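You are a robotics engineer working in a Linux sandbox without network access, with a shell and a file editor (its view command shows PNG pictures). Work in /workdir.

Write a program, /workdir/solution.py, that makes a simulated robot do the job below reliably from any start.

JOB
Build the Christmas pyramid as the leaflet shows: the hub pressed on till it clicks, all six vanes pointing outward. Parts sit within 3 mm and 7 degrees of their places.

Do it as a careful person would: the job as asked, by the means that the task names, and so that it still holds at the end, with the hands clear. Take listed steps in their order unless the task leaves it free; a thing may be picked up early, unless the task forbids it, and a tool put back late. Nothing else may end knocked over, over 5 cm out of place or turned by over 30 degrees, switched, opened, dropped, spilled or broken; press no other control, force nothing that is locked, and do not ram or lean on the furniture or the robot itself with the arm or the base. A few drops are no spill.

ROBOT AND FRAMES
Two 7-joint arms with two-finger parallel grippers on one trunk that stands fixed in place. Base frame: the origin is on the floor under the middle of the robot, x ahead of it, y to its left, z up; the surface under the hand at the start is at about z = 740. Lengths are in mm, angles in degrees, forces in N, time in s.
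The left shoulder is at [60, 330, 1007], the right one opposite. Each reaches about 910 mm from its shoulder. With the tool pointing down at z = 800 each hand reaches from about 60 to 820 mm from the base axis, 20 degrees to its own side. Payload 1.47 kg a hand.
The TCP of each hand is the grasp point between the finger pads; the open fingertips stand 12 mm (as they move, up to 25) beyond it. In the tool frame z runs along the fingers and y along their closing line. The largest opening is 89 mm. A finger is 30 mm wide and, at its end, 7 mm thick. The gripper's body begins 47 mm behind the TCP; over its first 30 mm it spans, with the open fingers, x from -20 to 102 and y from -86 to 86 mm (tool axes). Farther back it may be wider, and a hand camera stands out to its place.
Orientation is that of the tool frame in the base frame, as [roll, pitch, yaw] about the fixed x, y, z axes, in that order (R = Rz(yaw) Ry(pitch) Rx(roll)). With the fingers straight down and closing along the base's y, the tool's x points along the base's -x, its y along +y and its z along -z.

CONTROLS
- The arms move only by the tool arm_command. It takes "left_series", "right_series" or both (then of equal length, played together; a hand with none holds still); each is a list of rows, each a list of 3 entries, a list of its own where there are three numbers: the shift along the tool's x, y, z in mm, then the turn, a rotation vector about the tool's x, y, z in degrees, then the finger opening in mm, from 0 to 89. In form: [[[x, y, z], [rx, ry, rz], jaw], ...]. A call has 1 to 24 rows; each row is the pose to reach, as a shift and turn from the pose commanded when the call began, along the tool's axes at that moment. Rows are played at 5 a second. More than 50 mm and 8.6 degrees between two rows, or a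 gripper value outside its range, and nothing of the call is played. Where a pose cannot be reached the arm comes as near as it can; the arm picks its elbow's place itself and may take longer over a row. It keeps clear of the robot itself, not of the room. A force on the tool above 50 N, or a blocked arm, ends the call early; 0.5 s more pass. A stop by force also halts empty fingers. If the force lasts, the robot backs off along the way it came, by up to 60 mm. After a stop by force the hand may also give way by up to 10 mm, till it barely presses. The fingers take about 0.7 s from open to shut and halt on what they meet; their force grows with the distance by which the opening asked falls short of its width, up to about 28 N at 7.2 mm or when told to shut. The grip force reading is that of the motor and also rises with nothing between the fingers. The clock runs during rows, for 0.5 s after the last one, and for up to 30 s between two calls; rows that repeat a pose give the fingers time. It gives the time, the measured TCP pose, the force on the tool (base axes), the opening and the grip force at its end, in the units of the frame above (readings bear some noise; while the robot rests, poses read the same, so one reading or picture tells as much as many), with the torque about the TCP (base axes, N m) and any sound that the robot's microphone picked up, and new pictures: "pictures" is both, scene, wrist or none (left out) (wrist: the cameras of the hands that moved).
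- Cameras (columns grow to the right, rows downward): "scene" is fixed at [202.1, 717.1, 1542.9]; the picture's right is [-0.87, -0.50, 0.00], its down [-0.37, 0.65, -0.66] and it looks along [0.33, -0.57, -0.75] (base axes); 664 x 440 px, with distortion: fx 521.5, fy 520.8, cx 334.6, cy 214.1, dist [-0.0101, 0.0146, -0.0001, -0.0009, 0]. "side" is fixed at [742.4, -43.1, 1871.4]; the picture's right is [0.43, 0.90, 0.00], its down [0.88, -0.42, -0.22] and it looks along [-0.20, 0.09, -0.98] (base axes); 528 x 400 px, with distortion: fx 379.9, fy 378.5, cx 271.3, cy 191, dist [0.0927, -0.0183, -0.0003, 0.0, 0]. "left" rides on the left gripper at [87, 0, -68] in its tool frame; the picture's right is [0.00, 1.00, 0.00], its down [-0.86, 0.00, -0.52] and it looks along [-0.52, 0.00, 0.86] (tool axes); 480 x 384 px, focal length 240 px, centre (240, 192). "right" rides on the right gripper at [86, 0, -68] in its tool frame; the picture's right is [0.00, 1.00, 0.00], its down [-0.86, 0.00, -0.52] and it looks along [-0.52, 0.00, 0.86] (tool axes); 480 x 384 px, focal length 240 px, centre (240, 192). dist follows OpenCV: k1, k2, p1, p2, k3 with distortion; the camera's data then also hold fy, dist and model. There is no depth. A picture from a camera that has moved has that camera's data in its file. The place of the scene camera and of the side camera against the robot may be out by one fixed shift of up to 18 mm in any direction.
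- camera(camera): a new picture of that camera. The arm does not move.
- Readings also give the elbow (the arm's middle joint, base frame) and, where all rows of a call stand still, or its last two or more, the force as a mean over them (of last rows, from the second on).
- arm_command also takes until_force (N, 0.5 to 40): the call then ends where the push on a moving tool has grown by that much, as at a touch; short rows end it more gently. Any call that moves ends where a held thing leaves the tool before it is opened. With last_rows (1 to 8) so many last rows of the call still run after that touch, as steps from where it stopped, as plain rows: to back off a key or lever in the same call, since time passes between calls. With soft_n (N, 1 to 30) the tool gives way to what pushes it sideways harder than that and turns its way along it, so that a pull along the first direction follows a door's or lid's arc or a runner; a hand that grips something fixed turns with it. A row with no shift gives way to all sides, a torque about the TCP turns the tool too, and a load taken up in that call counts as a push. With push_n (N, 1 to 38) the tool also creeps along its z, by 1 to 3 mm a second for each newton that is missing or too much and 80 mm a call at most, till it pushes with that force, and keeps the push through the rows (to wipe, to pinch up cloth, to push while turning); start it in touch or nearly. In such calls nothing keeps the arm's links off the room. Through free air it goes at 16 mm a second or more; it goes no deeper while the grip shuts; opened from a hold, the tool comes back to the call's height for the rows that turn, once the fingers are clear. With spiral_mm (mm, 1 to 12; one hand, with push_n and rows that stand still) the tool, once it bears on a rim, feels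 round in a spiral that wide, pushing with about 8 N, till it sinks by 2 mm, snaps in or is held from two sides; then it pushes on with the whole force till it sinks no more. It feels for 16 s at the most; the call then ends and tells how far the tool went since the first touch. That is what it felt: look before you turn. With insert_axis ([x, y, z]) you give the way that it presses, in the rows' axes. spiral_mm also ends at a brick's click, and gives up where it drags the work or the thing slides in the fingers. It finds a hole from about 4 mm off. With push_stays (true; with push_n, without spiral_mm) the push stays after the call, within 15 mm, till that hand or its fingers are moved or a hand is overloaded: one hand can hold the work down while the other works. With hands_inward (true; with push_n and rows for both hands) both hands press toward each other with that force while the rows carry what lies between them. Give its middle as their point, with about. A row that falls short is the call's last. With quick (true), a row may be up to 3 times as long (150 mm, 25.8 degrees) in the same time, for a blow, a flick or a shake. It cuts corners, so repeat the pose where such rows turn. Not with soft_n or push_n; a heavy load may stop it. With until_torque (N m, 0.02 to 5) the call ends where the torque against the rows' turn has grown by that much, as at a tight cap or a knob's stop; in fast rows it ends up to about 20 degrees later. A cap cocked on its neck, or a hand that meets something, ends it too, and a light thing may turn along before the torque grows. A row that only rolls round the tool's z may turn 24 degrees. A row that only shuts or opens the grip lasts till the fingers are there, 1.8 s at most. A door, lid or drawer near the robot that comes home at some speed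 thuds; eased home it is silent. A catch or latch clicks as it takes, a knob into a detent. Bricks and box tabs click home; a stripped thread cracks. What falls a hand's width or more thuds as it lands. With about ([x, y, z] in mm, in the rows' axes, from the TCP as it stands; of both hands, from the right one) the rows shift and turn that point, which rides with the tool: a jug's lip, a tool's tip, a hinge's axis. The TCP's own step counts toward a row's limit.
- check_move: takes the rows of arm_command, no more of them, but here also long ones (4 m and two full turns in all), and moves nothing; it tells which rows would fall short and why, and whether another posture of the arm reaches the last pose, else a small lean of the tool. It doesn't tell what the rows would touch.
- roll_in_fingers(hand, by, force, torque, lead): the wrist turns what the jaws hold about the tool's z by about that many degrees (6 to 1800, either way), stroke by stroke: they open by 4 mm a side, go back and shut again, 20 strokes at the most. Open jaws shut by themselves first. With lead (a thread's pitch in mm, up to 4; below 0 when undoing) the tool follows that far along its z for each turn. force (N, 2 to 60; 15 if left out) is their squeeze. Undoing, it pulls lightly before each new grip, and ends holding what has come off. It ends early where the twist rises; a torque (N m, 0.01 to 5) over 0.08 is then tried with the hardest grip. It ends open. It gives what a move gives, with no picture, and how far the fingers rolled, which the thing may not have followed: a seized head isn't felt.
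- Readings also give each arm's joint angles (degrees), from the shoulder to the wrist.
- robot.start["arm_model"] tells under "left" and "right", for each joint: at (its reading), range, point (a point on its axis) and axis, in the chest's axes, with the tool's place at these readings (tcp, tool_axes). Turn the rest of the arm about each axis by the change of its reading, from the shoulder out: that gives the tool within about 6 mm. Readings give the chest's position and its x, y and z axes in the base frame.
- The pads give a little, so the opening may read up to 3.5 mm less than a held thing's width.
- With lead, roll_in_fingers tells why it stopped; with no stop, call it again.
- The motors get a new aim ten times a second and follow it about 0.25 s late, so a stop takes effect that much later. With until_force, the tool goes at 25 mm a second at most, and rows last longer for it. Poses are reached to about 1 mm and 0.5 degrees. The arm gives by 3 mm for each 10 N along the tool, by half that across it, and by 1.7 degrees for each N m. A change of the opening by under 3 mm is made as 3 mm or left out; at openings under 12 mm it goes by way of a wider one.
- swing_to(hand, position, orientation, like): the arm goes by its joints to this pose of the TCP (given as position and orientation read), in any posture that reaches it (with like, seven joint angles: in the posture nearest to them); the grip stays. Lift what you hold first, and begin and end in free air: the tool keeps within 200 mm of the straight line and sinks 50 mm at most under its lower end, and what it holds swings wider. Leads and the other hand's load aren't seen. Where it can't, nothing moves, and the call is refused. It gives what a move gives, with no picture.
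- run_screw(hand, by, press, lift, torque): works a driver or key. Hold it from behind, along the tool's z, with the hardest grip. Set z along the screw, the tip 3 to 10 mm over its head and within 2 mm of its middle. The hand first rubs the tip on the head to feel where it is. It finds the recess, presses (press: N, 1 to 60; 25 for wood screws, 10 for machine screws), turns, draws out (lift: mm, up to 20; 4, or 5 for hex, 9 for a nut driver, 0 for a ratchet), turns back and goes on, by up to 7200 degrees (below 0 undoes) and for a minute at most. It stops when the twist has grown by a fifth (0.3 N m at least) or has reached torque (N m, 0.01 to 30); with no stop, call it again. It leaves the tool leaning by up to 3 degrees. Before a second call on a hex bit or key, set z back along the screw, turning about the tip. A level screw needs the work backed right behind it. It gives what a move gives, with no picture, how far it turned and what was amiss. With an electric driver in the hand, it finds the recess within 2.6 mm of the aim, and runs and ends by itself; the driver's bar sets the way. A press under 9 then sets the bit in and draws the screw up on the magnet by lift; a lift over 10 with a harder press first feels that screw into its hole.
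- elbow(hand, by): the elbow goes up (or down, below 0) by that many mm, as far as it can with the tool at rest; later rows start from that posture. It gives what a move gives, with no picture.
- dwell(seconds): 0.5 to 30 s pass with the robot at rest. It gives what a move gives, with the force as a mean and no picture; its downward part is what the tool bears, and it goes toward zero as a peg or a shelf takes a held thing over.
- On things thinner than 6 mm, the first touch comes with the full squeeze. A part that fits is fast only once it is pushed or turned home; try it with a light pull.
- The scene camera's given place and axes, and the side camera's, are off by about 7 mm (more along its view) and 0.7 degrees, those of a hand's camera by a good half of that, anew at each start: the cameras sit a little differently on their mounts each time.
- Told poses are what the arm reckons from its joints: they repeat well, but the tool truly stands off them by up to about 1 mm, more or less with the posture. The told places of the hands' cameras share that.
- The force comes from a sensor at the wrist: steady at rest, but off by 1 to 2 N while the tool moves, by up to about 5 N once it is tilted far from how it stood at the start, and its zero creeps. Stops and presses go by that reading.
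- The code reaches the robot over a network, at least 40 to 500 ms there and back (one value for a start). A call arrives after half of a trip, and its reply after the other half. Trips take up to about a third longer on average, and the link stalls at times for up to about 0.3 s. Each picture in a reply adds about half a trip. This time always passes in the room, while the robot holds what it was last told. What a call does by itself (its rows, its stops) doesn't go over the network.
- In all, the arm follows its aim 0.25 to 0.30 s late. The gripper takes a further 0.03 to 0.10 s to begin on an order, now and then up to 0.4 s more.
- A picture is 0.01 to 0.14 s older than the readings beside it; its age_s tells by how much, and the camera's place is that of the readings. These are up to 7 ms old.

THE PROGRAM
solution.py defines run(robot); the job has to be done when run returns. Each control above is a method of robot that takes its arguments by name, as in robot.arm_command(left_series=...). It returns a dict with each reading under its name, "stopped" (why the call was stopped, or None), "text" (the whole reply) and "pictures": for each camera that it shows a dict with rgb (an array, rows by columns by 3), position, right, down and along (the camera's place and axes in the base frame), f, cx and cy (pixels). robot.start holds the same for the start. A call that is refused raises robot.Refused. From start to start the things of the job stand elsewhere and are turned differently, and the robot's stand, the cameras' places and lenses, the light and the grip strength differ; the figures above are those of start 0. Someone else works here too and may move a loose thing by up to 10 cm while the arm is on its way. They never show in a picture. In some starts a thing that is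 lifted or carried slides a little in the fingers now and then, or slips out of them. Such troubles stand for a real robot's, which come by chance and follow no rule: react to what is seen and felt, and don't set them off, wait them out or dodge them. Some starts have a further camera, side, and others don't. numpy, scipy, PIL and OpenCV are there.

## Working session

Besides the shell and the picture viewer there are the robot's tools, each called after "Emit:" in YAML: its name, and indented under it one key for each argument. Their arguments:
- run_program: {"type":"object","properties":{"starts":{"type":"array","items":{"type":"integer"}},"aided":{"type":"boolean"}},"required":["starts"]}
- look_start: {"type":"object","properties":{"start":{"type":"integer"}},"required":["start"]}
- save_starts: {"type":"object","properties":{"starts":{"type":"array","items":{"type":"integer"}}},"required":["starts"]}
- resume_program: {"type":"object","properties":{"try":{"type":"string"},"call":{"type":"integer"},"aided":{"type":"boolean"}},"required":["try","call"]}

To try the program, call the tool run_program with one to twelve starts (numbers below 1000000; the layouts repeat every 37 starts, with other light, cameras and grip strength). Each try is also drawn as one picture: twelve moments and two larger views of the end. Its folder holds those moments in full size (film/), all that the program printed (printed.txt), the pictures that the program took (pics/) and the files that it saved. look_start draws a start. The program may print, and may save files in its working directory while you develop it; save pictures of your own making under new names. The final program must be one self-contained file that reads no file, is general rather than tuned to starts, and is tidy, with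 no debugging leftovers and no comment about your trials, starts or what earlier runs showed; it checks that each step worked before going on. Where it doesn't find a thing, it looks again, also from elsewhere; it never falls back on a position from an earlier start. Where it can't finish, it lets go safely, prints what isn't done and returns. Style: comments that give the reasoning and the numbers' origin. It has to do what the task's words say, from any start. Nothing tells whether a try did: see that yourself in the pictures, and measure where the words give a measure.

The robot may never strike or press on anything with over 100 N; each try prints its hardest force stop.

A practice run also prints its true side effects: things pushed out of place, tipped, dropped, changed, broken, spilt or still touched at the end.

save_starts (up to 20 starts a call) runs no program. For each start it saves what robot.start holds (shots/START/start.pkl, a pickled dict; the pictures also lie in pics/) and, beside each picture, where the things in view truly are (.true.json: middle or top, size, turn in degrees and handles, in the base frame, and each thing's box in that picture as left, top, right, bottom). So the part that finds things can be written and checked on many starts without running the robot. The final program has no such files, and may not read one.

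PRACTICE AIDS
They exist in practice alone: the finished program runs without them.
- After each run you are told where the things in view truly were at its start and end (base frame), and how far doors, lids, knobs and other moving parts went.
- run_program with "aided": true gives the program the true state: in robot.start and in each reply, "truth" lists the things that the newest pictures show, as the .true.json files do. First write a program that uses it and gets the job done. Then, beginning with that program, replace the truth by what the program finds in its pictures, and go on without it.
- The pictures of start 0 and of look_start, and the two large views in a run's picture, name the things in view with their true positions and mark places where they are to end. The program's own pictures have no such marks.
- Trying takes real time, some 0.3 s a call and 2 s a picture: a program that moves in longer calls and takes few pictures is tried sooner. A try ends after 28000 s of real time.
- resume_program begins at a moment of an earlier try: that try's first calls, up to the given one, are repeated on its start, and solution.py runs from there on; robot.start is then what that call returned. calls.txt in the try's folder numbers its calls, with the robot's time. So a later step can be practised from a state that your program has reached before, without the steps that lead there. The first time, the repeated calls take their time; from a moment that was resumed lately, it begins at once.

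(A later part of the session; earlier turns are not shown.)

```bash
cd /workdir && cat src/p0_head.py src/p1_geometry.py src/p2_models.py
```

```text
"""Builds the Christmas pyramid in the leaflet's order with two arms.

Every part has a small model of convex pieces. The same models serve to find the parts in the
hand cameras' pictures, to measure their poses by their edges, and to keep the arms clear of them.
A part is measured, gripped, measured again in the fingers together with the hole that it goes
into (the free hand looks from the side), lowered by feel, and then checked where it sits.

Lengths are in mm, angles in degrees, forces in N. A pose is a 4 x 4 matrix.
"""
import heapq
import itertools
from contextlib import suppress
from copy import copy
from functools import cached_property, lru_cache

import cv2
import numpy as np
from scipy import ndimage
from scipy.spatial import ConvexHull, cKDTree
from scipy.spatial.transform import Rotation


# ---------------------------------------------------------------------------------------------
# Poses
# ---------------------------------------------------------------------------------------------

X, Y, Z = np.eye(3)
TABLE = 740.0  # height of the table top, from the task


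def unit(v):
    v = np.asarray(v, float)
    return v / np.maximum(np.linalg.norm(v, axis=-1, keepdims=True), 1e-12)


def norm(v):
    return np.linalg.norm(v, axis=-1)


def heading(degrees):
    return np.array([np.cos(np.radians(degrees)), np.sin(np.radians(degrees)), 0.0])


def azimuth(v):
    return np.degrees(np.arctan2(v[1], v[0]))


def pose(place=(0, 0, 0), axes=None):
    out = np.eye(4)
    out[:3, 3] = place
    if axes is not None:
        out[:3, :3] = axes
    return out


def turn(vector, about=(0, 0, 0)):
    """The pose that turns by a rotation vector (degrees) about a point."""
    axes = cv2.Rodrigues(np.radians(np.asarray(vector, float)))[0]
    return pose(about - axes @ about, axes)


def turn_onto(a, b, about=(0, 0, 0)):
    """The least turn that brings direction a onto direction b."""
    cross = np.cross(unit(a), unit(b))
    return turn(unit(cross) * np.degrees(np.arctan2(norm(cross), unit(a) @ unit(b))), about)


def frame(place, y, z):
    """The pose with the given z axis, and its y axis as near to the given one as can be."""
    z = unit(z)
    x = unit(np.cross(y, z))
    return pose(place, np.c_[x, np.cross(z, x), z])


def squared(p):
    """The pose with its axes made square again, since rounding errors grow from product to product."""
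    return frame(p[:3, 3], p[:3, 1], p[:3, 2])


def inv(p):
    return pose(-p[:3, :3].T @ p[:3, 3], p[:3, :3].T)


def apply(p, points):
    return np.asarray(points, float) @ p[:3, :3].T + p[:3, 3]


def rotvec(axes):
    return np.degrees(Rotation.from_matrix(axes[..., :3, :3]).as_rotvec())


def angle(a, b):
    return np.degrees(np.arccos(np.clip(unit(a) @ unit(b), -1, 1)))


def apart(a, b):
    """Distance and angle between two poses."""
    return norm(a[:3, 3] - b[:3, 3]), norm(rotvec(a[:3, :3].T @ b[:3, :3]))


def between(a, b, share):
    out = a @ turn(share * rotvec(a[:3, :3].T @ b[:3, :3]))
    out[:3, 3] = a[:3, 3] + share * (b[:3, 3] - a[:3, 3])
    return out


# ---------------------------------------------------------------------------------------------
# Shapes
# ---------------------------------------------------------------------------------------------

WOOD, BROWN, RED, GREEN, SHEEN, WHITE, BRASS, BLACK, STEEL, CLOTH, HOLE = range(11)


class Shape:
    """Convex pieces, each given as (corners, colour), and the outlines of holes in flat faces."""

    def __init__(self, pieces, holes=()):
        self.corners = [np.asarray(corners, float) for corners, _ in pieces]
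        self.colours = np.array([colour for _, colour in pieces])
        self.points = np.vstack(self.corners)
        self.bounds = np.array([self.points.min(0), self.points.max(0)])
        self.middle = self.bounds.mean(0)
        self.radius = norm(self.points - self.middle).max()
        self.hulls = [ConvexHull(corners) for corners in self.corners]
        planes, edges, self.first_plane = [], [], []
        for k, hull in enumerate(self.hulls):
            faces, face_of = np.unique(hull.equations.round(5), axis=0, return_inverse=True)
            first = sum(map(len, planes))
            self.first_plane.append(first)
            planes.append(faces)
            face_of = face_of.ravel()
            one, corner = np.nonzero(face_of[:, None] < face_of[hull.neighbors])
            ends = [hull.points[hull.simplices[one, (corner + i) % 3]] for i in (1, 2)]
            edges.append((*ends, first + face_of[one], first + face_of[hull.neighbors[one, corner]],
                          np.full(len(one), k)))
        self.planes = np.vstack(planes)
        self.edge_a, self.edge_b, self.face_a, self.face_b, self.piece = map(np.concatenate, zip(*edges))
        self.centres = np.array([corners.mean(0) for corners in self.corners])
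        self.holes = list(holes)

    @cached_property
    def skin(self):
        """Points on the surface, close enough that no finger fits between them."""
        spacing = 6.0 if self.radius > 120 else 2.5
        found = [self.points]
        for hull in self.hulls:
            for a, b, c in hull.points[hull.simplices]:
                n = int(max(norm(b - a), norm(c - a), norm(c - b)) / spacing * 1.5) + 1
                u, v = np.nonzero(np.tri(n + 1, dtype=bool)[::-1])
                found.append(a + np.outer(u / n, b - a) + np.outer(v / n, c - a))
        found = np.vstack(found)
        return found[np.unique(np.round(found / spacing), axis=0, return_index=True)[1]]

    def gaps(self, points):
        """Distance of each point from each piece: below 0 inside, never too large outside."""
        heights = self.planes[:, :3] @ points.T + self.planes[:, 3:]
        return np.transpose([piece.max(0) for piece in np.split(heights, self.first_plane[1:])])

    def near(self, at, columns, reach, mirrored=False):
        """Those of the points (given as columns) within reach of the shape's box at a pose, in its frame."""
        local = at[:3, :3].T @ columns - (at[:3, 3] @ at[:3, :3])[:, None]
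        if mirrored:
            local[1] = np.abs(local[1])
        keep = True
        for row, low, high in zip(local, *self.bounds):
            keep = keep & (row > low - reach) & (row < high + reach)
        return local[:, keep].T, keep

    def entries(self, eye, points):
        """Where each ray enters each piece (0 at the eye, 1 at its point); infinite if it misses."""
        rate = (points - eye) @ self.planes[:, :3].T
        rate[np.abs(rate) < 1e-9] = 1e-9
        at = -(self.planes[:, :3] @ eye + self.planes[:, 3]) / rate
        enter = np.maximum.reduceat(np.where(rate < 0, at, -np.inf), self.first_plane, 1)
        leave = np.minimum.reduceat(np.where(rate > 0, at, np.inf), self.first_plane, 1)
        return np.where((enter < leave) & (leave > 0), enter, np.inf)


def ring(radius, z, centre=(0, 0), sides=16):
    turns = np.linspace(0, 2 * np.pi, sides, endpoint=False)
    return np.c_[centre[0] + radius * np.cos(turns), centre[1] + radius * np.sin(turns), np.full(sides, z)]


def lathe(*profile, centre=(0, 0)):
    """Corners of a turned piece from its (radius, height) profile."""
    sides = 40 if max(r for r, _ in profile) > 15 else 20
    return np.vstack([ring(r, z, centre, sides) for r, z in profile])


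def box(xs, ys, zs):
    return np.array(list(itertools.product(xs, ys, zs)), float)


def slab(half_x, half_y, rounding, zs):
    """Corners of a plate with rounded corners."""
    arc = ring(rounding, 0, sides=20)
    arc = turn(9 * Z)[:3, :3].dot(arc.T).T / np.cos(np.radians(9))
    outline = arc + np.sign(arc) * [half_x - rounding, half_y - rounding, 0]
    return np.vstack([outline + z * Z for z in zs])


def slot(place, yaw, half_x, half_y):
    corners = np.array([[1, 1, 0], [-1, 1, 0], [-1, -1, 0], [1, -1, 0]]) * [half_x, half_y, 0]
    return apply(pose(place) @ turn(yaw * Z), corners)



class Thing:
    """A thing on the table, where it is believed to be, and the views that showed it there."""

    def __init__(self, kind, at, views=()):
        self.kind, self.shape, self.at = kind, SHAPES[kind], at
        self.views = list(views)
        self.seat = None  # set once it is built in
        self.square = False  # whether it is known to stand flat on its shoulder in that seat
        self.fast = kind != 'hub'  # whether it holds once it is in its seat; the hub has to click first
        self.close = False  # whether it has been measured from close by
        self.stays_free = False  # whether it is known that the growing pyramid will not shut it in

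    @property
    def middle(self):
        return apply(self.at, self.shape.middle)

    @property
    def tilt(self):
        return angle(self.at[:3, 2], Z)

    @property
    def creeps(self):
        """A spindle that has tipped onto its platter's rim creeps the way that it leans, till it meets something."""
        return self.kind == 'spindle' and 12 < self.tilt < 40

    def pieces(self):
        return [apply(self.at, corners) for corners in self.shape.corners]

# The kit, as measured in close-ups of the hand cameras. Each part's origin is the middle of its
# lowest face, and its z points up as it sits in the finished pyramid.
BASE_TOP, POST_X = 24.0, 74.0
CUPS = [(x * 64.2, y * 64.2) for x in (1, -1) for y in (1, -1)]
PLATTER_TOP, FIR_CIRCLE = 35.0, 33.0
HUB_TOP, SLOT_CIRCLE = 23.8, 23.6
BOARD_TOP, PEG_HEIGHT = 20.0, 16.6
BLADE = pose((0, 0, 28.0)) @ turn(35 * X)  # the blade's plane, in the vane


def blade_corners():
    edge = [(4.0, 6.0)] + [(70 + 8 * np.sin(a), 8.9 + 8 * np.cos(a)) for a in np.radians([-9, 15, 40, 65, 90])]
    return apply(BLADE, [(x, side * y, z) for x, y in edge for side in (1, -1) for z in (1.2, -1.2)])


SHAPES = {
    'base': Shape([(slab(95, 90, 12, (1.8, BASE_TOP)), BROWN)]
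                  + [(lathe((16.8, BASE_TOP), (16.8, BASE_TOP + 2.8), centre=c), BRASS) for c in CUPS]
                  + [(lathe((9.8, BASE_TOP), (9.8, 40), centre=c), BRASS) for c in CUPS],
                  [ring(r, BASE_TOP, (x, 0)) for x, r in ((0, 3.2), (POST_X, 6.3), (-POST_X, 6.3))]),
    'cup': Shape([(lathe((9.8, BASE_TOP + 2.8), (9.8, 40)), BRASS)]),  # one of the base's, as a handle
    'spindle': Shape([(lathe((2, 0), (3, 1), (3, 22)), STEEL),
                      (lathe((49, 22), (49, PLATTER_TOP)), WHITE),
                      (lathe((6.5, PLATTER_TOP), (5, 45)), WOOD),
                      (lathe((5, 45), (5, 82)), WOOD),
                      (lathe((5, 82), (7.9, 90), (7.9, 117), (4.2, 123)), WOOD),
                      (lathe((3, 123), (3, 185), (2, 186)), STEEL)],
                     [ring(4.3, PLATTER_TOP, FIR_CIRCLE * heading(a)) for a in (0, 120, 240)]),
    'fir': Shape([(lathe((2.8, 0.2), (3.9, 1.5), (3.9, 9.8)), WOOD),
                  (lathe((11.3, 9.8), (11.4, 17.8), (8.4, 25.3)), GREEN),
                  (lathe((10.3, 25.3), (10.3, 33.3), (5.8, 41.8)), GREEN),
                  (lathe((7.8, 41.8), (0.8, 60)), GREEN)]),
    'post': Shape([(lathe((4.8, 0), (6, 1.5), (6, 17.1)), WOOD),
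                   (lathe((10.6, 17.1), (10.6, 31), (7, 38)), WOOD),
                   (lathe((7, 38), (8.9, 45), (8.9, 110.6), (7, 117.6)), WOOD),
                   (lathe((7, 117.6), (10.6, 124.5), (10.6, 137.8)), WOOD),
                   (lathe((4, 137.8), (4, 153), (2.8, 154.4)), WOOD)]),
    'bar': Shape([(slab(90, 14, 7.8, (0, 16)), RED)],
                 [ring(r, z, (x, 0))[::way] for x, r in ((0, 3.7), (POST_X, 4.7), (-POST_X, 4.7))
                  for z, way in ((16, 1), (0, -1))]),
    'candle': Shape([(lathe((5.7, 0.3), (6.8, 1.5), (6.8, 63.2), (1.6, 72)), RED)]),
    'hub': Shape([(lathe((31.9, 0), (31.9, HUB_TOP)), WOOD),
                  (lathe((7.3, HUB_TOP), (7.3, 39.7), (2.3, 45.5)), RED)],
                 [slot(SLOT_CIRCLE * heading(a) + HUB_TOP * Z, a, 4.6, 3.1) for a in range(0, 360, 60)]),
    'vane': Shape([(np.vstack([box((-4.4, 4.4), (-2.9, 2.9), (1.5, 48)), box((-3.6, 3.6), (-2.1, 2.1), (0,))]), WOOD),
                   (blade_corners(), WOOD)]),
    'light board': Shape([(box((-140, 140), (-90, 90), (0, BOARD_TOP)), WOOD)]),
    'dark board': Shape([(box((-135, 135), (-100, 100), (0, BOARD_TOP)), BROWN)]),
    # An A3 sheet that leans back by 30 degrees, and the foot behind it.
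    'leaflet': Shape([(np.vstack([box((0, 5), (-210, 210), (0, 7)), box((148, 153), (-210, 210), (265,))]), WHITE),
                      (box((0, 190), (-210, 210), (0, 3)), WHITE)]),
}
# Where the light board holds the posts, and the dark board the vanes, with the depths of those holes.
POST_HOLES, POST_HOLE_DEPTH = [(5, 0), (5, -60)], 15.0
SLABS = ('base', 'light board', 'dark board', 'leaflet')


# The gripper, from the task's figures and from pictures that the hands took of their fingers.
def fingertip(opening):
    """How far the fingertips stand beyond the TCP: each finger swings on links 54 mm long."""
    return -29.3 + np.sqrt(54.4 ** 2 - (opening / 2 - 9.1) ** 2)


def finger_pieces(opening):
    """One finger's rubber pad, the plate under the pad, and the bracket behind that."""
    tip, y = fingertip(opening), opening * 0.5014 + 0.05
    return [apply(pose((0, y, tip - short - half_z)) @ turn(-90 * X), slab(half_x, half_z, rounding, ys))
            for half_x, half_z, rounding, short, ys in ((14.6, 18.5, 2.4, 1.4, (0, 2)),
                                                        (16.2, 19.0, 4.5, 0.0, (2, 6.85)),
                                                        (8.1, 16.0, 4.0, 9.5, (6, 13.8)))]


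def both_sides(pieces):
    return [corners * [1, side, 1] for side in (1, -1) for corners in pieces]


@lru_cache(maxsize=None)
def pads(opening):
    return Shape([(corners, BLACK) for corners in both_sides(finger_pieces(opening))])


def link_pieces(opening):
    """One finger's knuckle with its inner link, and the two legs of its outer link."""
    tip, y = fingertip(opening), opening / 2
    knuckle = box((-14.5, 14.5), (y + 2, y + 19), (tip - 53, tip - 38))
    elbow = box((-7.5, 7.5), (y + 28, min(y + 53, 62 + 0.55 * y)), (tip - 80, tip - 63))
    return [np.vstack([knuckle, box((-14.5, 14.5), (13, 27), (-75,))]),
            np.vstack([knuckle * [0.52, 1, 1], elbow]),
            np.vstack([elbow, box((-7.5, 7.5), (35,), (-100, -80))])]


@lru_cache(maxsize=None)
def links(opening):
    return Shape([(corners, BLACK) for corners in both_sides(link_pieces(opening))])


# The gripper's housing and flange, the box on its back, the camera's strut, and the camera.
HOUSING = Shape([(np.vstack([box((-20, 20), (-46, 46), (-45,)), box((-28, 28), (-51, 51), (-90,)),
                             box((-38, 38), (-42, 42), (-150, -190))]), WHITE),
                 (box((-58, -25), (-15, 15), (-121, -80)), BLACK),
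                 (np.vstack([box((35,), (-6, 6), (-127, -113)), box((86,), (-6, 6), (-95, -82))]), BLACK),
                 (apply(pose((93, 0, -81)) @ turn(-31 * Y), box((-15, 15), (-15, 15), (-15, 15))), BLACK)])


@lru_cache(maxsize=None)
def half_hand(opening):
    """The housing and one finger: the gripper is alike on both sides of its middle plane."""
    return Shape([(corners, BLACK) for corners in (*finger_pieces(opening), *link_pieces(opening), *HOUSING.corners)])


@lru_cache(maxsize=None)
def hand_corners(opening):
    """The gripper's corners, and how much farther than the fingertips each is to keep off."""
    corners = np.unique(np.vstack(both_sides([half_hand(opening).points])), axis=0)
    return corners, 4 * ramp(fingertip(opening) - corners[:, 2], 25, 60)


@lru_cache(maxsize=None)
def ball(radius):
    return Shape([(np.vstack([ring(radius * np.cos(a), radius * np.sin(a), sides=8) for a in (-1.2, -0.4, 0.4, 1.2)]), WHITE)])
```

```bash
cd /workdir && cat src/p4_arm.py src/p5_motion.py
```

```text
# ---------------------------------------------------------------------------------------------
# Arms
# ---------------------------------------------------------------------------------------------

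OPEN = 89.0  # the fingers' widest opening


def dot(a, b):
    return (a * b).sum(-1)


def wrap(degrees):
    return (degrees + 180) % 360 - 180


class Chain:
    """One arm's kinematics in the base frame. Each of its axes is square to the next."""

    def __init__(self, start, side):
        model = start['arm_model'][side]
        moved = pose(start['chest position'], np.transpose(start['chest axes']))
        self.axes, self.points = np.zeros((2, 7, 3))
        for j, (reading, axis, point) in enumerate(zip(model['at'], unit(model['axis']), np.array(model['point']))):
            self.axes[j], self.points[j] = moved[:3, :3] @ axis, apply(moved, point)
            moved = moved @ turn(-reading * axis, point)
        self.tool = moved @ pose(model['tcp'], np.transpose(model['tool_axes']))
        self.shoulder = self.points[0]
        # A margin of 10 degrees leaves room for the robot's own choice of elbow during rows. The
        # tighter bounds on the elbow and the wrist keep the arm from folding onto itself.
        self.low, self.high = (np.array(model['range']) + [10, -10]).T
        self.low[5], self.high[[3, 5]] = -70, (160, 140)
        self.zero = self.angles(self.axes)
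        self.last = np.arange(self.low[6], self.high[6] + 1, 5.0)
        self.back = np.array([inv(self.tool) @ turn(-a * self.axes[6], self.points[6]) for a in self.last])

    def angles(self, axes):
        """Each of the first six joints' angles, as the turn from the axis before to the axis after."""
        before = np.concatenate([np.broadcast_to(self.axes[1], axes[..., :1, :].shape), axes[..., :5, :]], -2)
        after = axes[..., 1:, :]
        return np.degrees(np.arctan2(dot(np.cross(before, after), axes[..., :6, :]), dot(before, after)))

    def forward(self, joints):
        """The tool's poses, and the points on the joints' axes, for rows of joint angles."""
        moved, points = np.tile(np.eye(4), (len(joints), 1, 1)), []
        for axis, point, degrees in zip(self.axes, self.points, np.transpose(joints)):
            points.append(moved[:, :3, :3] @ point + moved[:, :3, 3])
            step = np.tile(np.eye(4), (len(joints), 1, 1))
            step[:, :3, :3] = Rotation.from_rotvec(np.outer(degrees, axis), degrees=True).as_matrix()
            step[:, :3, 3] = point - step[:, :3, :3] @ point
            moved = moved @ step
        return moved @ self.tool, np.stack(points, 1)

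    def postures(self, tools):
        """All postures for the tool poses: whose each is, its joint angles, and how awkward it is.

        With the last joint's angle chosen, the wrist's place and axis are known. The distance from
        the shoulder gives the elbow's angle, and the arm's plane follows since the forearm is square
        to the wrist's axis. Vectors in the arm's plane are written as complex numbers.
        """
        last, back = self.last, self.back
        line = (tools[:, None, :3] @ (back @ np.r_[self.points[5], 1])[..., None])[..., 0] - self.shoulder
        wrist = (tools[:, None, :3, :3] @ (back[:, :3, :3] @ self.axes[5])[..., None])[..., 0]
        plane = self.axes[2] + 1j * np.cross(self.axes[3], self.axes[2])
        upper, fore = (self.points[3] - self.shoulder) @ plane, (self.points[5] - self.points[3]) @ plane
        # The last 8 mm of the reach are left unused: there the elbow is nearly straight.
        spare = abs(upper) + abs(fore) - 8 - norm(line)
        owner, which = np.nonzero((spare > 0) & (norm(line) > 150))
        line, wrist, spare = line[owner, which], wrist[owner, which], spare[owner, which]
        bend = np.arccos((dot(line, line) - abs(upper) ** 2 - abs(fore) ** 2) / (2 * abs(upper * fore)))
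        elbow = np.exp(1j * (np.angle(upper / fore) + bend))
        pointing = np.exp(-1j * np.angle(upper + fore * elbow))
        third, fifth = pointing, (self.axes[4] @ plane) * elbow * pointing
        line = unit(line)
        across = wrist - dot(wrist, line)[:, None] * line
        cosine = -fifth.real / fifth.imag * dot(wrist, line) / np.maximum(norm(across), 1e-9)
        found = []
        keep = np.flatnonzero(np.abs(cosine) < 1)
        line, across, cosine = line[keep], unit(across[keep]), cosine[keep, None]
        for way in (1, -1):
            side = cosine * across + way * np.sqrt(1 - cosine ** 2) * np.cross(line, across)
            upper_axis, fore_axis, arm = (c.real[:, None] * line + c.imag[:, None] * side
                                          for c in (third[keep], fifth[keep], upper * pointing[keep]))
            # The elbow belongs above the line from the shoulder to the wrist.
            raised = dot(unit(arm - dot(arm, line)[:, None] * line), unit(Z - line[:, 2:] * line))
            for flip in (1, -1):
                axes = np.stack([np.broadcast_to(self.axes[0], line.shape),
                                 flip * unit(np.cross(self.axes[0], upper_axis)), upper_axis, np.cross(line, side),
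                                 fore_axis, wrist[keep], tools[owner[keep], :3, :3] @ (self.axes[6] @ self.tool[:3, :3])], 1)
                joints = np.c_[wrap(self.angles(axes) - self.zero), last[which[keep]]]
                margin = np.minimum(joints - self.low, self.high - joints).min(1)
                awkward = (3 * (1 - raised) + (joints[:, 2] / 110) ** 2 + (joints[:, 4] / 130) ** 2
                           + 0.8 * ramp(joints[:, 5], -25, -65) + ramp(margin, 25, 0) ** 2 + 1.5 * ramp(spare[keep], 40, 0) ** 2)
                good = (margin >= 0) & (raised > 0.1)
                found.append((owner[keep][good], joints[good], awkward[good]))
        return map(np.concatenate, zip(*found))

    def solve(self, tools, like, effort=1.0):
        """For each pose the best posture and its cost, which is infinite where there is none.

        Turning a joint 200 degrees away from `like` costs `effort`.
        """
        tools = np.reshape(tools, (-1, 4, 4))
        like = np.broadcast_to(like, (len(tools), 7))
        best, costs = np.array(like), np.full(len(tools), np.inf)
        for first in range(0, len(tools), 500):
            owner, joints, cost = self.postures(tools[first:first + 500])
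            owner = owner + first
            cost = cost + effort * norm(joints - like[owner]) / 200
            order = np.lexsort((cost, owner))
            order = order[np.unique(owner[order], return_index=True)[1]]
            best[owner[order]], costs[owner[order]] = joints[order], cost[order]
        return best, costs

    def balls(self, joints):
        """Balls (x, y, z, radius) that enclose the links; the last six enclose the gripper."""
        tools, points = self.forward(np.reshape(joints, (-1, 7)))
        shoulder, elbow, wrist = points[:, 0], points[:, 3], points[:, 5]
        balls = [(shoulder + share * (elbow - shoulder), 70) for share in (0.35, 0.7, 1)]
        balls += [(elbow + share * (wrist - elbow), 66) for share in (0.2, 0.4, 0.6, 0.8, 1)]
        balls += [(tools[:, :3] @ (*place, 1), radius) for place, radius in (
            ((0, 0, -255), 52), ((0, 0, -205), 48),
            ((0, 0, -160), 52), ((-8, 0, -105), 60), ((0, 42, -50), 48), ((0, -42, -50), 48), ((0, 0, -5), 50),
            ((90, 0, -84), 30))]
        return np.stack([np.c_[centre, np.full(len(centre), radius)] for centre, radius in balls], 1)


class Mishap(Exception):
    """A step did not go as planned; the job goes on from whatever is then seen."""


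class Arm:
    """One arm: its latest readings, its moves, and what it holds."""

    def __init__(self, robot, side):
        self.robot, self.side = robot, side
        self.chain = Chain(robot.start, side)
        self.cloth = np.full(3, 128.0)  # the table's colour in this hand's pictures
        self.jaw, self.last_move, self.clicked = OPEN, None, False
        self.held, self.hold = None, None  # the thing in the fingers, and the plan for it
        self.in_hand, self.gripped = None, None  # its pose in the tool as last measured, and as it was gripped
        self.read(robot.start)
        # The camera's told place on the hand is off by some 4 mm and 0.4 degrees, says the task.
        told = robot.start['pictures'][side]
        self.mount = Body(None, inv(self.at) @ frame(told['position'], told['down'], told['along']), (5, 5, 5, 0.4, 0.4, 0.4), pose())

    def read(self, reply):
        side = self.side
        self.at = pose(reply[f'{side}_position'],
                       Rotation.from_euler('xyz', reply[f'{side}_orientation'], degrees=True).as_matrix())
        self.joints = np.array(reply[f'{side}_joint angles'])
        self.width = reply[f'{side}_width']
        self.force = np.array(reply.get(f'{side}_mean force', reply[f'{side}_force']))
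        self.stopped = reply['stopped']
        self.clicked = self.clicked or any(word in str(reply.get('heard')) for word in ('snap', 'click'))
        if self.held:
            self.held.at = self.at @ self.in_hand
        if self.stopped or reply.get('heard'): log('   !', self.side[0], 'touch' if 'as much as was asked' in str(self.stopped) else str(self.stopped)[:90], reply.get('heard', ''))

    def rows(self, poses, **options):
        """Plays the poses as rows. They count from the measured pose, so a steady lag cancels."""
        if self.last_move == 'swing':
            self.settle()
        steps = [inv(self.at) @ at for at in poses]
        series = [[step[:3, 3].tolist(), rotvec(step).tolist(), float(self.jaw)] for step in steps]
        self.read(self.robot.arm_command(**{f'{self.side}_series': series}, pictures='none', **options))
        self.last_move = 'rows'

    def move(self, *goals, step=25.0, rest=1, **options):
        """Moves along straight lines through the goals, `step` mm a row; a stop ends the move."""
        poses, last = [], self.at
        for goal in goals:
            distance, degrees = apart(last, goal)
            count = int(max(distance / step, degrees / 7)) + 1
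            poses += [between(last, goal, (k + 1) / count) for k in range(count)]
            last = goal
        poses += [last] * rest
        for part in np.array_split(poses, (len(poses) + 23) // 24):
            self.rows(part, **options)
            if self.stopped:
                return

    def come_down(self, goal):
        """Comes to a pose from above, in two calls.

        The joints stick, which leaves the tool up to 0.8 mm short. The first call takes up that
        slack the way that the second call, and any move on downward, will need it.
        """
        if self.at[2, 3] < goal[2, 3] + 4.5:
            self.move(pose(6 * Z) @ goal, step=3)
        for height in (2.5, 0):
            self.move(pose(height * Z) @ goal, step=4)

    def shift(self, by, **options):
        self.move(pose(by) @ self.at, **options)

    def set_jaw(self, opening):
        self.jaw = opening
        self.rows([self.at] * 2)

    def swing(self, joints, goal=None):
        goal = self.chain.forward([joints])[0][0] if goal is None else goal
        self.read(self.robot.swing_to(
            hand=self.side, position=goal[:3, 3].tolist(), like=np.asarray(joints).tolist(),
            orientation=Rotation.from_matrix(goal[:3, :3]).as_euler('xyz', degrees=True).tolist()))
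        self.last_move = 'swing'

    def settle(self):
        """A swing returns while the tool still has about a millimetre to go, and rows with half of that."""
        if self.last_move:
            stopped = self.stopped
            self.read(self.robot.dwell(seconds=0.5))
            self.last_move, self.stopped = None, stopped

    @property
    def emptied(self):
        """Whether the fingers have shut further than the part lets them."""
        return self.width < 0.35 * self.hold.grip.width

    def screens(self, tool=None):
        opening = round(self.width)
        return [(shape, self.at if tool is None else tool) for shape in (pads(opening), links(opening))]


# ---------------------------------------------------------------------------------------------
# Keeping clear
# ---------------------------------------------------------------------------------------------

ROOMY = 20.0  # gaps beyond this are not told apart
ARMS_APART = 25.0  # least gap between the balls of the two arms


class Obstacles:
    """Some things as they stand now, with the table, and the wall behind it at x = `wall`."""

    def __init__(self, things, wall, lowest=TABLE):
        self.wall, self.lowest = wall, lowest
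        self.points = np.vstack([apply(thing.at, thing.shape.skin) for thing in things] + [np.zeros((1, 3))])
        self.columns = self.points.T.copy()
        self.slabs = [(bare_slab(thing.kind), thing.at) for thing in things if thing.kind in SLABS]

    @cached_property
    def tree(self):
        return cKDTree(self.points)

    def around(self, point):
        """Leaves the gripper's checks to the points within its length of a place, which is quicker."""
        self.columns = self.points[norm(self.points - point) < 290].T.copy()
        return self

    def flat_gaps(self, points):
        """Each point's distance from the table, the wall, and the faces of the large things."""
        columns = points.reshape(-1, 3).T
        gaps = np.minimum(columns[2] - self.lowest, self.wall - columns[0])
        for shape, at in self.slabs:
            local, near = shape.near(at, columns, ROOMY)
            if len(local):
                gaps[near] = np.minimum(gaps[near], shape.gaps(local)[:, 0])
        return gaps.reshape(points.shape[:-1])

    def hand_gap(self, tool, opening, enough=ROOMY):
        """How far the gripper is from everything. Its body counts as 4 mm larger than its fingers."""
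        shape, (corners, extra) = half_hand(round(opening)), hand_corners(round(opening))
        gap = min((self.flat_gaps(apply(tool, corners)) - extra).min(), enough)
        local = shape.near(tool, self.columns, gap + 4, mirrored=True)[0]
        if len(local):
            gap = min(gap, (shape.gaps(local).min(1) - 4 * ramp(fingertip(opening) - local[:, 2], 25, 60)).min())
        return gap

    def ball_gaps(self, balls):
        near = self.tree.query(balls[..., :3], distance_upper_bound=balls[..., 3].max() + ROOMY)[0]
        return np.minimum(np.minimum(near, self.flat_gaps(balls[..., :3])) - balls[..., 3], ROOMY)

    def load_gap(self, thing, at):
        points = apply(at, thing.shape.skin[::3])
        return min(self.tree.query(points, distance_upper_bound=ROOMY)[0].min(), self.flat_gaps(points).min())


@lru_cache(maxsize=None)
def bare_slab(kind):
    return Shape([(SHAPES[kind].corners[0], WOOD)])


def arm_gaps(balls, others):
    """The gap between each posture's balls and the other arm's."""
    others = others.reshape(-1, 4)
    return (norm(balls[:, :, None, :3] - others[:, :3]) - balls[:, :, None, 3] - others[:, 3]).min((1, 2))


def at_trunk(balls):
    """Whether a wrist or hand is at the trunk, which lies behind x = 130 and up to 150 mm over the shoulders."""
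    return ((balls[:, 6:, 0] - balls[:, 6:, 3] < 130) & (balls[:, 6:, 2] - balls[:, 6:, 3] < 1160)).any(1)


def best_way(nodes, clear):
    """The quickest way from the first posture to the second by way of others, or None.

    A leg is only checked once it lies on the quickest way that is left.
    """
    queue, reached = [(0.0, 0.0, [0])], set()
    while queue:
        _, spent, way = heapq.heappop(queue)
        here = way[-1]
        if here in reached or (here and not clear(nodes[way[-2]], nodes[here])):
            continue
        if here == 1:
            return [nodes[k] for k in way[1:]]
        reached.add(here)
        for k in set(range(len(nodes))) - reached:
            more = spent + 60 + np.abs(nodes[k] - nodes[here]).max()
            heapq.heappush(queue, (more + (k != 1) * (60 + np.abs(nodes[k] - nodes[1]).max()), more, way + [k]))
    return None


def grown_way(chain, start, goal, home, clear):
    """Grows trees of random legs from both ends of a way, mostly homeward, till one leg joins them."""
    random, trees = np.random.default_rng(0), ([[start]], [[goal]])
    for order in (1, -1) * 300:
        mine, others = trees[::order]
        branch = mine[random.integers(len(mine))]
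        step = random.uniform(0, 0.4) * (home - branch[-1]) + random.uniform(3, 18) * random.normal(size=7) * (1, 1, 1, 1, 2, 2, 2)
        node = np.clip(branch[-1] + step, chain.low, chain.high)
        if clear(*(branch[-1], node)[::order]):
            mine.append(branch + [node])
            first, second = (mine[-1], min(others, key=lambda other: norm(other[-1] - node)))[::order]
            if clear(first[-1], second[-1]):
                return best_way([start, goal, *first[1:], *second[1:]], clear)
    return None


class Mover:
    """Both arms among the things: it finds clear ways for them, and places to look from."""

    def __init__(self, robot):
        self.robot = robot
        self.arms = [Arm(robot, side) for side in ('left', 'right')]
        self.things = []
        self.wall = 800.0  # until the table has been seen, the hands stay well before the leaflet
        self.keep_over = None  # while things may be anywhere, the hands stay over this height

    def other(self, arm):
        return self.arms[arm is self.arms[0]]

    def obstacles(self, *without):
        held = [arm.held for arm in self.arms]
        return Obstacles([thing for thing in self.things if thing not in (*without, *held)], self.wall)

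    def barriers(self):
        return [self.obstacles()] + ([Obstacles([], np.inf, self.keep_over)] if self.keep_over else [])

    def gaps_along(self, arm, tools, balls, obstacles):
        """The least gap of the arm, its hand and its load at each step of a way."""
        rough = obstacles.ball_gaps(balls)
        gaps = rough[:, :-6].min(1) + 8  # the balls are some 8 mm larger than the links
        for k, tool in enumerate(tools):
            if rough[k, -6:].min() < ROOMY:
                gaps[k] = min(gaps[k], obstacles.hand_gap(tool, arm.width))
            if arm.held:
                gaps[k] = min(gaps[k], obstacles.load_gap(arm.held, tool @ arm.in_hand))
        return gaps

    def swing_is_clear(self, arm, first, last, barriers, tight):
        """Whether the arm may go from one posture to the other with all joints turning evenly.

        It keeps 15 mm off everything, but for the ends listed as `tight`; from there the gap has to open.
        """
        way = np.linspace(first, last, int(np.abs(last - first) @ (1, 1, 1, 1, .5, .5, .3) / 2.5) + 2)
        tools, balls = arm.chain.forward(way)[0], arm.chain.balls(way)
        others = self.other(arm).chain.balls(self.other(arm).joints)
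        apart_by = arm_gaps(balls, others)
        if apart_by.min() < min(ARMS_APART, apart_by[0] - 1) or at_trunk(balls)[1:].any():
            return False
        if tools[:, 2, 3].min() < tools[[0, -1], 2, 3].min() - 35:  # swing_to allows 50
            return False
        for obstacles in barriers:
            gaps, needed = self.gaps_along(arm, tools, balls, obstacles), np.full(len(way), 15.0)
            for end in tight:
                far = norm(tools[:, :3, 3] - tools[end, :3, 3])
                needed = np.min([needed, gaps[end] - 2.5 + 0.6 * far, max(gaps[end] - 2.5, 1) + 0.08 * far], 0)
            if (gaps < needed).any():
                return False
        return True

    def home(self, arm):
        """A posture high over the arm's own side, out of the other's way."""
        side = np.sign(arm.chain.shoulder[1])
        return arm.chain.solve(frame((400, 470 * side, 1130), heading(90 + 20 * side), 0.25 * X - Z) @ turn(180 * Z),
                               np.zeros(7))[0][0]

    def route(self, arm, goal, refused, thorough):
        """Postures that lead to the goal: straight there, or by way of higher ones at either end."""
        def raised(joints):
            tool = arm.chain.forward([joints])[0][0]
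            inward = unit((arm.chain.shoulder - tool[:3, 3]) * (1, 1, 0))
            shifts = [up * Z + back * inward for up, back in ((60, 0), (130, 15), (220, 50), (300, 110))]
            shifts += [-70 * tool[:3, 2], 50 * Z - 110 * tool[:3, 2]]
            found, costs = arm.chain.solve([pose(shift) @ tool for shift in shifts], joints, effort=8)
            # Where the arm is stretched too far to go straight up, it can still be lifted at the shoulder.
            lifted = joints - np.outer((9, 20), np.eye(7)[1])
            return [*found[np.isfinite(costs)], *lifted[lifted[:, 1] > arm.chain.low[1]]]

        def clear(first, last):
            return (all(np.abs(np.array([first, last]) - leg).max() > 3 for leg in refused)
                    and self.swing_is_clear(arm, first, last, barriers, [0] * (first is start) + [-1] * (last is goal)))

        start, home, barriers = arm.joints, self.home(arm), self.barriers()
        way = best_way([start, goal, *raised(start), *raised(goal), home, *raised((start + goal) / 2)], clear)
        return way or (grown_way(arm.chain, start, goal, home, clear) if thorough else None)

    def go(self, arm, joints, goal=None, thorough=True):
        """Takes the arm to a posture. Tells whether it got there.

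        A way that the robot refuses is tried in shorter parts, and then another way is.
        """
        refused = []
        for attempt in range(4):
            way = self.route(arm, joints, refused, thorough)
            if way is None:
                break
            try:
                for leg in way:
                    if not self.sweep(arm, leg, goal if leg is way[-1] else None, 3 if attempt else 1):
                        break
                else:
                    return True
            except self.robot.Refused:
                log('  refused', arm.side, np.round(arm.joints), np.round(leg))
                refused += [np.array([arm.joints, leg])] * bool(attempt)
        return False

    @staticmethod
    def sweep(arm, joints, goal, least_parts):
        """One leg of a way, in parts. Tells whether the arm has kept to the postures asked for.

        swing_to keeps within 200 mm of the straight line, and shuns half turns. Where the wrist is
        bent backward, it only keeps to a posture that is near, and not much lower at the wrist.
        """
        way = np.linspace(arm.joints, joints, 61)
        tools, points = arm.chain.forward(way)
        arc, degrees = tools[:, :3, 3], np.abs(joints - arm.joints).max()
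        bulge = norm(arc - np.linspace(arc[0], arc[-1], 61)).max()
        short = np.maximum(degrees / 60 / 15, -np.diff(points[:, 5, 2]) / 25) * (way[1:, 5] < -5)
        parts = np.r_[0, np.cumsum(np.maximum(short, max(least_parts - 0.5, bulge / 140, degrees / 130) / 60))]
        for share in np.interp(np.linspace(0, parts[-1], int(parts[-1]) + 2), parts, np.linspace(0, 1, 61))[1:]:
            step = way[0] + share * (joints - way[0])
            arm.swing(step, goal if share == 1 else None)
            if arm.stopped:
                raise Mishap(f'the {arm.side} arm was stopped on its way: {arm.stopped}')
            if norm(np.diff(arm.chain.balls([step, arm.joints]), axis=0)).max() > 25:
                log('  STRAYED', arm.side, np.round(step), np.round(arm.joints - step))
                return False
        return True

    def travel(self, arm, joints, goal=None, others_yield=True):
        """As go; the other arm makes way if it has to."""
        if not self.go(arm, joints, goal, thorough=False):
            if others_yield:
                self.park(self.other(arm))
            if not self.go(arm, joints, goal):
                raise Mishap(f'the {arm.side} arm finds no clear way')

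    def park(self, arm):
        """Sends the arm home; if the other one bars its way, that goes first. Tells whether it moved."""
        home, other = self.home(arm), self.other(arm)
        if np.abs(arm.joints - home).max() < 10:
            return False
        return self.go(arm, home) or (self.go(other, self.home(other)) and self.go(arm, home))

    def preset(self, arm, opening):
        """Sets the opening of empty fingers. Where they might meet something on the way, the hand first goes home."""
        if arm.jaw != opening:
            obstacles = self.obstacles()
            gaps = [obstacles.hand_gap(arm.at, width) for width in np.linspace(arm.width, opening, 7)]
            if min(gaps) < min(gaps[0] - 1, 5):
                log('  preset parks', np.round(gaps))
                self.park(arm)
            arm.set_jaw(opening)

    def make_room(self, arm, postures):
        other = self.other(arm)
        if arm_gaps(arm.chain.balls(postures), other.chain.balls(other.joints)).min() < ARMS_APART + 10:
            self.park(other)

    def screens_of_other(self, arm):
        other = self.other(arm)
        links_ = [(ball(radius - 10), pose(centre)) for *centre, radius in other.chain.balls(other.joints)[0, 2:-6]]
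        return [*other.screens(), (HOUSING, other.at), *links_]

    def view_of(self, arm, picture):
        cloth = cloth_colour(picture['rgb'])
        arm.cloth = arm.cloth if cloth is None else cloth
        return View(picture, arm.at, arm.mount, [*arm.screens(), *self.screens_of_other(arm)], arm.cloth)

    def snap(self, arm):
        for either in self.arms:
            either.settle()
        return self.view_of(arm, self.robot.camera(camera=arm.side)['pictures'][arm.side])

    def viewpoints(self, arm, eyes, target, costs, sights=None, keep_off=(), screens=(), hand_side=(0, 0, 0)):
        """Yields postures that look at the target from one of the eyes, the best first.

        `costs` rates the eyes. `sights` are points that neither the things nor the `screens` should
        hide; `keep_off` are more postures of the other arm to stay clear of; `hand_side` is where
        the gripper had best be.
        """
        other, barriers = self.other(arm), self.barriers()
        rolls = np.arange(-180, 180, 45)
        # The gripper shows at the picture's lower edge, so the camera aims 5 degrees under the target.
        tools = np.array([frame(eye, Z + 0.01 * X, target - eye) @ turn(roll * Z) @ turn(-5 * X) @ inv(arm.mount.at)
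                          for eye in eyes for roll in rolls])
        joints, total = arm.chain.solve(tools, arm.joints)
        total = total + np.repeat(costs, len(rolls)) + tools[:, :3, 0] @ hand_side
        others = other.chain.balls([other.joints, *keep_off])
        screens = [*screens, *screens_of(self.things), *self.screens_of_other(arm)]
        blocked, queue = {}, [(cost, False, k) for k, cost in enumerate(total) if np.isfinite(cost)]
        heapq.heapify(queue)
        while queue:
            cost, rated, k = heapq.heappop(queue)
            eye = k // len(rolls)
            if not rated:
                if eye not in blocked:
                    blocked[eye] = 0 if sights is None else hidden(eyes[eye], sights + 8 * unit(eyes[eye] - sights), screens).mean()
                heapq.heappush(queue, (cost + 5 * blocked[eye], True, k))
                continue
            balls = arm.chain.balls(joints[k])
            if (arm_gaps(balls, others)[0] > ARMS_APART + 5
                    and all(self.gaps_along(arm, tools[k:k + 1], balls, obstacles)[0] > 16 for obstacles in barriers)):
                yield cost, joints[k], tools[k]

    def look_from(self, arm, eyes, target, costs, **wishes):
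        """A picture from the best viewpoint that the arm can get to, or None."""
        best = list(itertools.islice(self.viewpoints(arm, eyes, target, costs, **wishes), 6))
        for k, (_, joints, tool) in enumerate(best + best[:1]):
            if self.go(arm, joints, tool, thorough=k == len(best)):
                return self.snap(arm)
        return None
```

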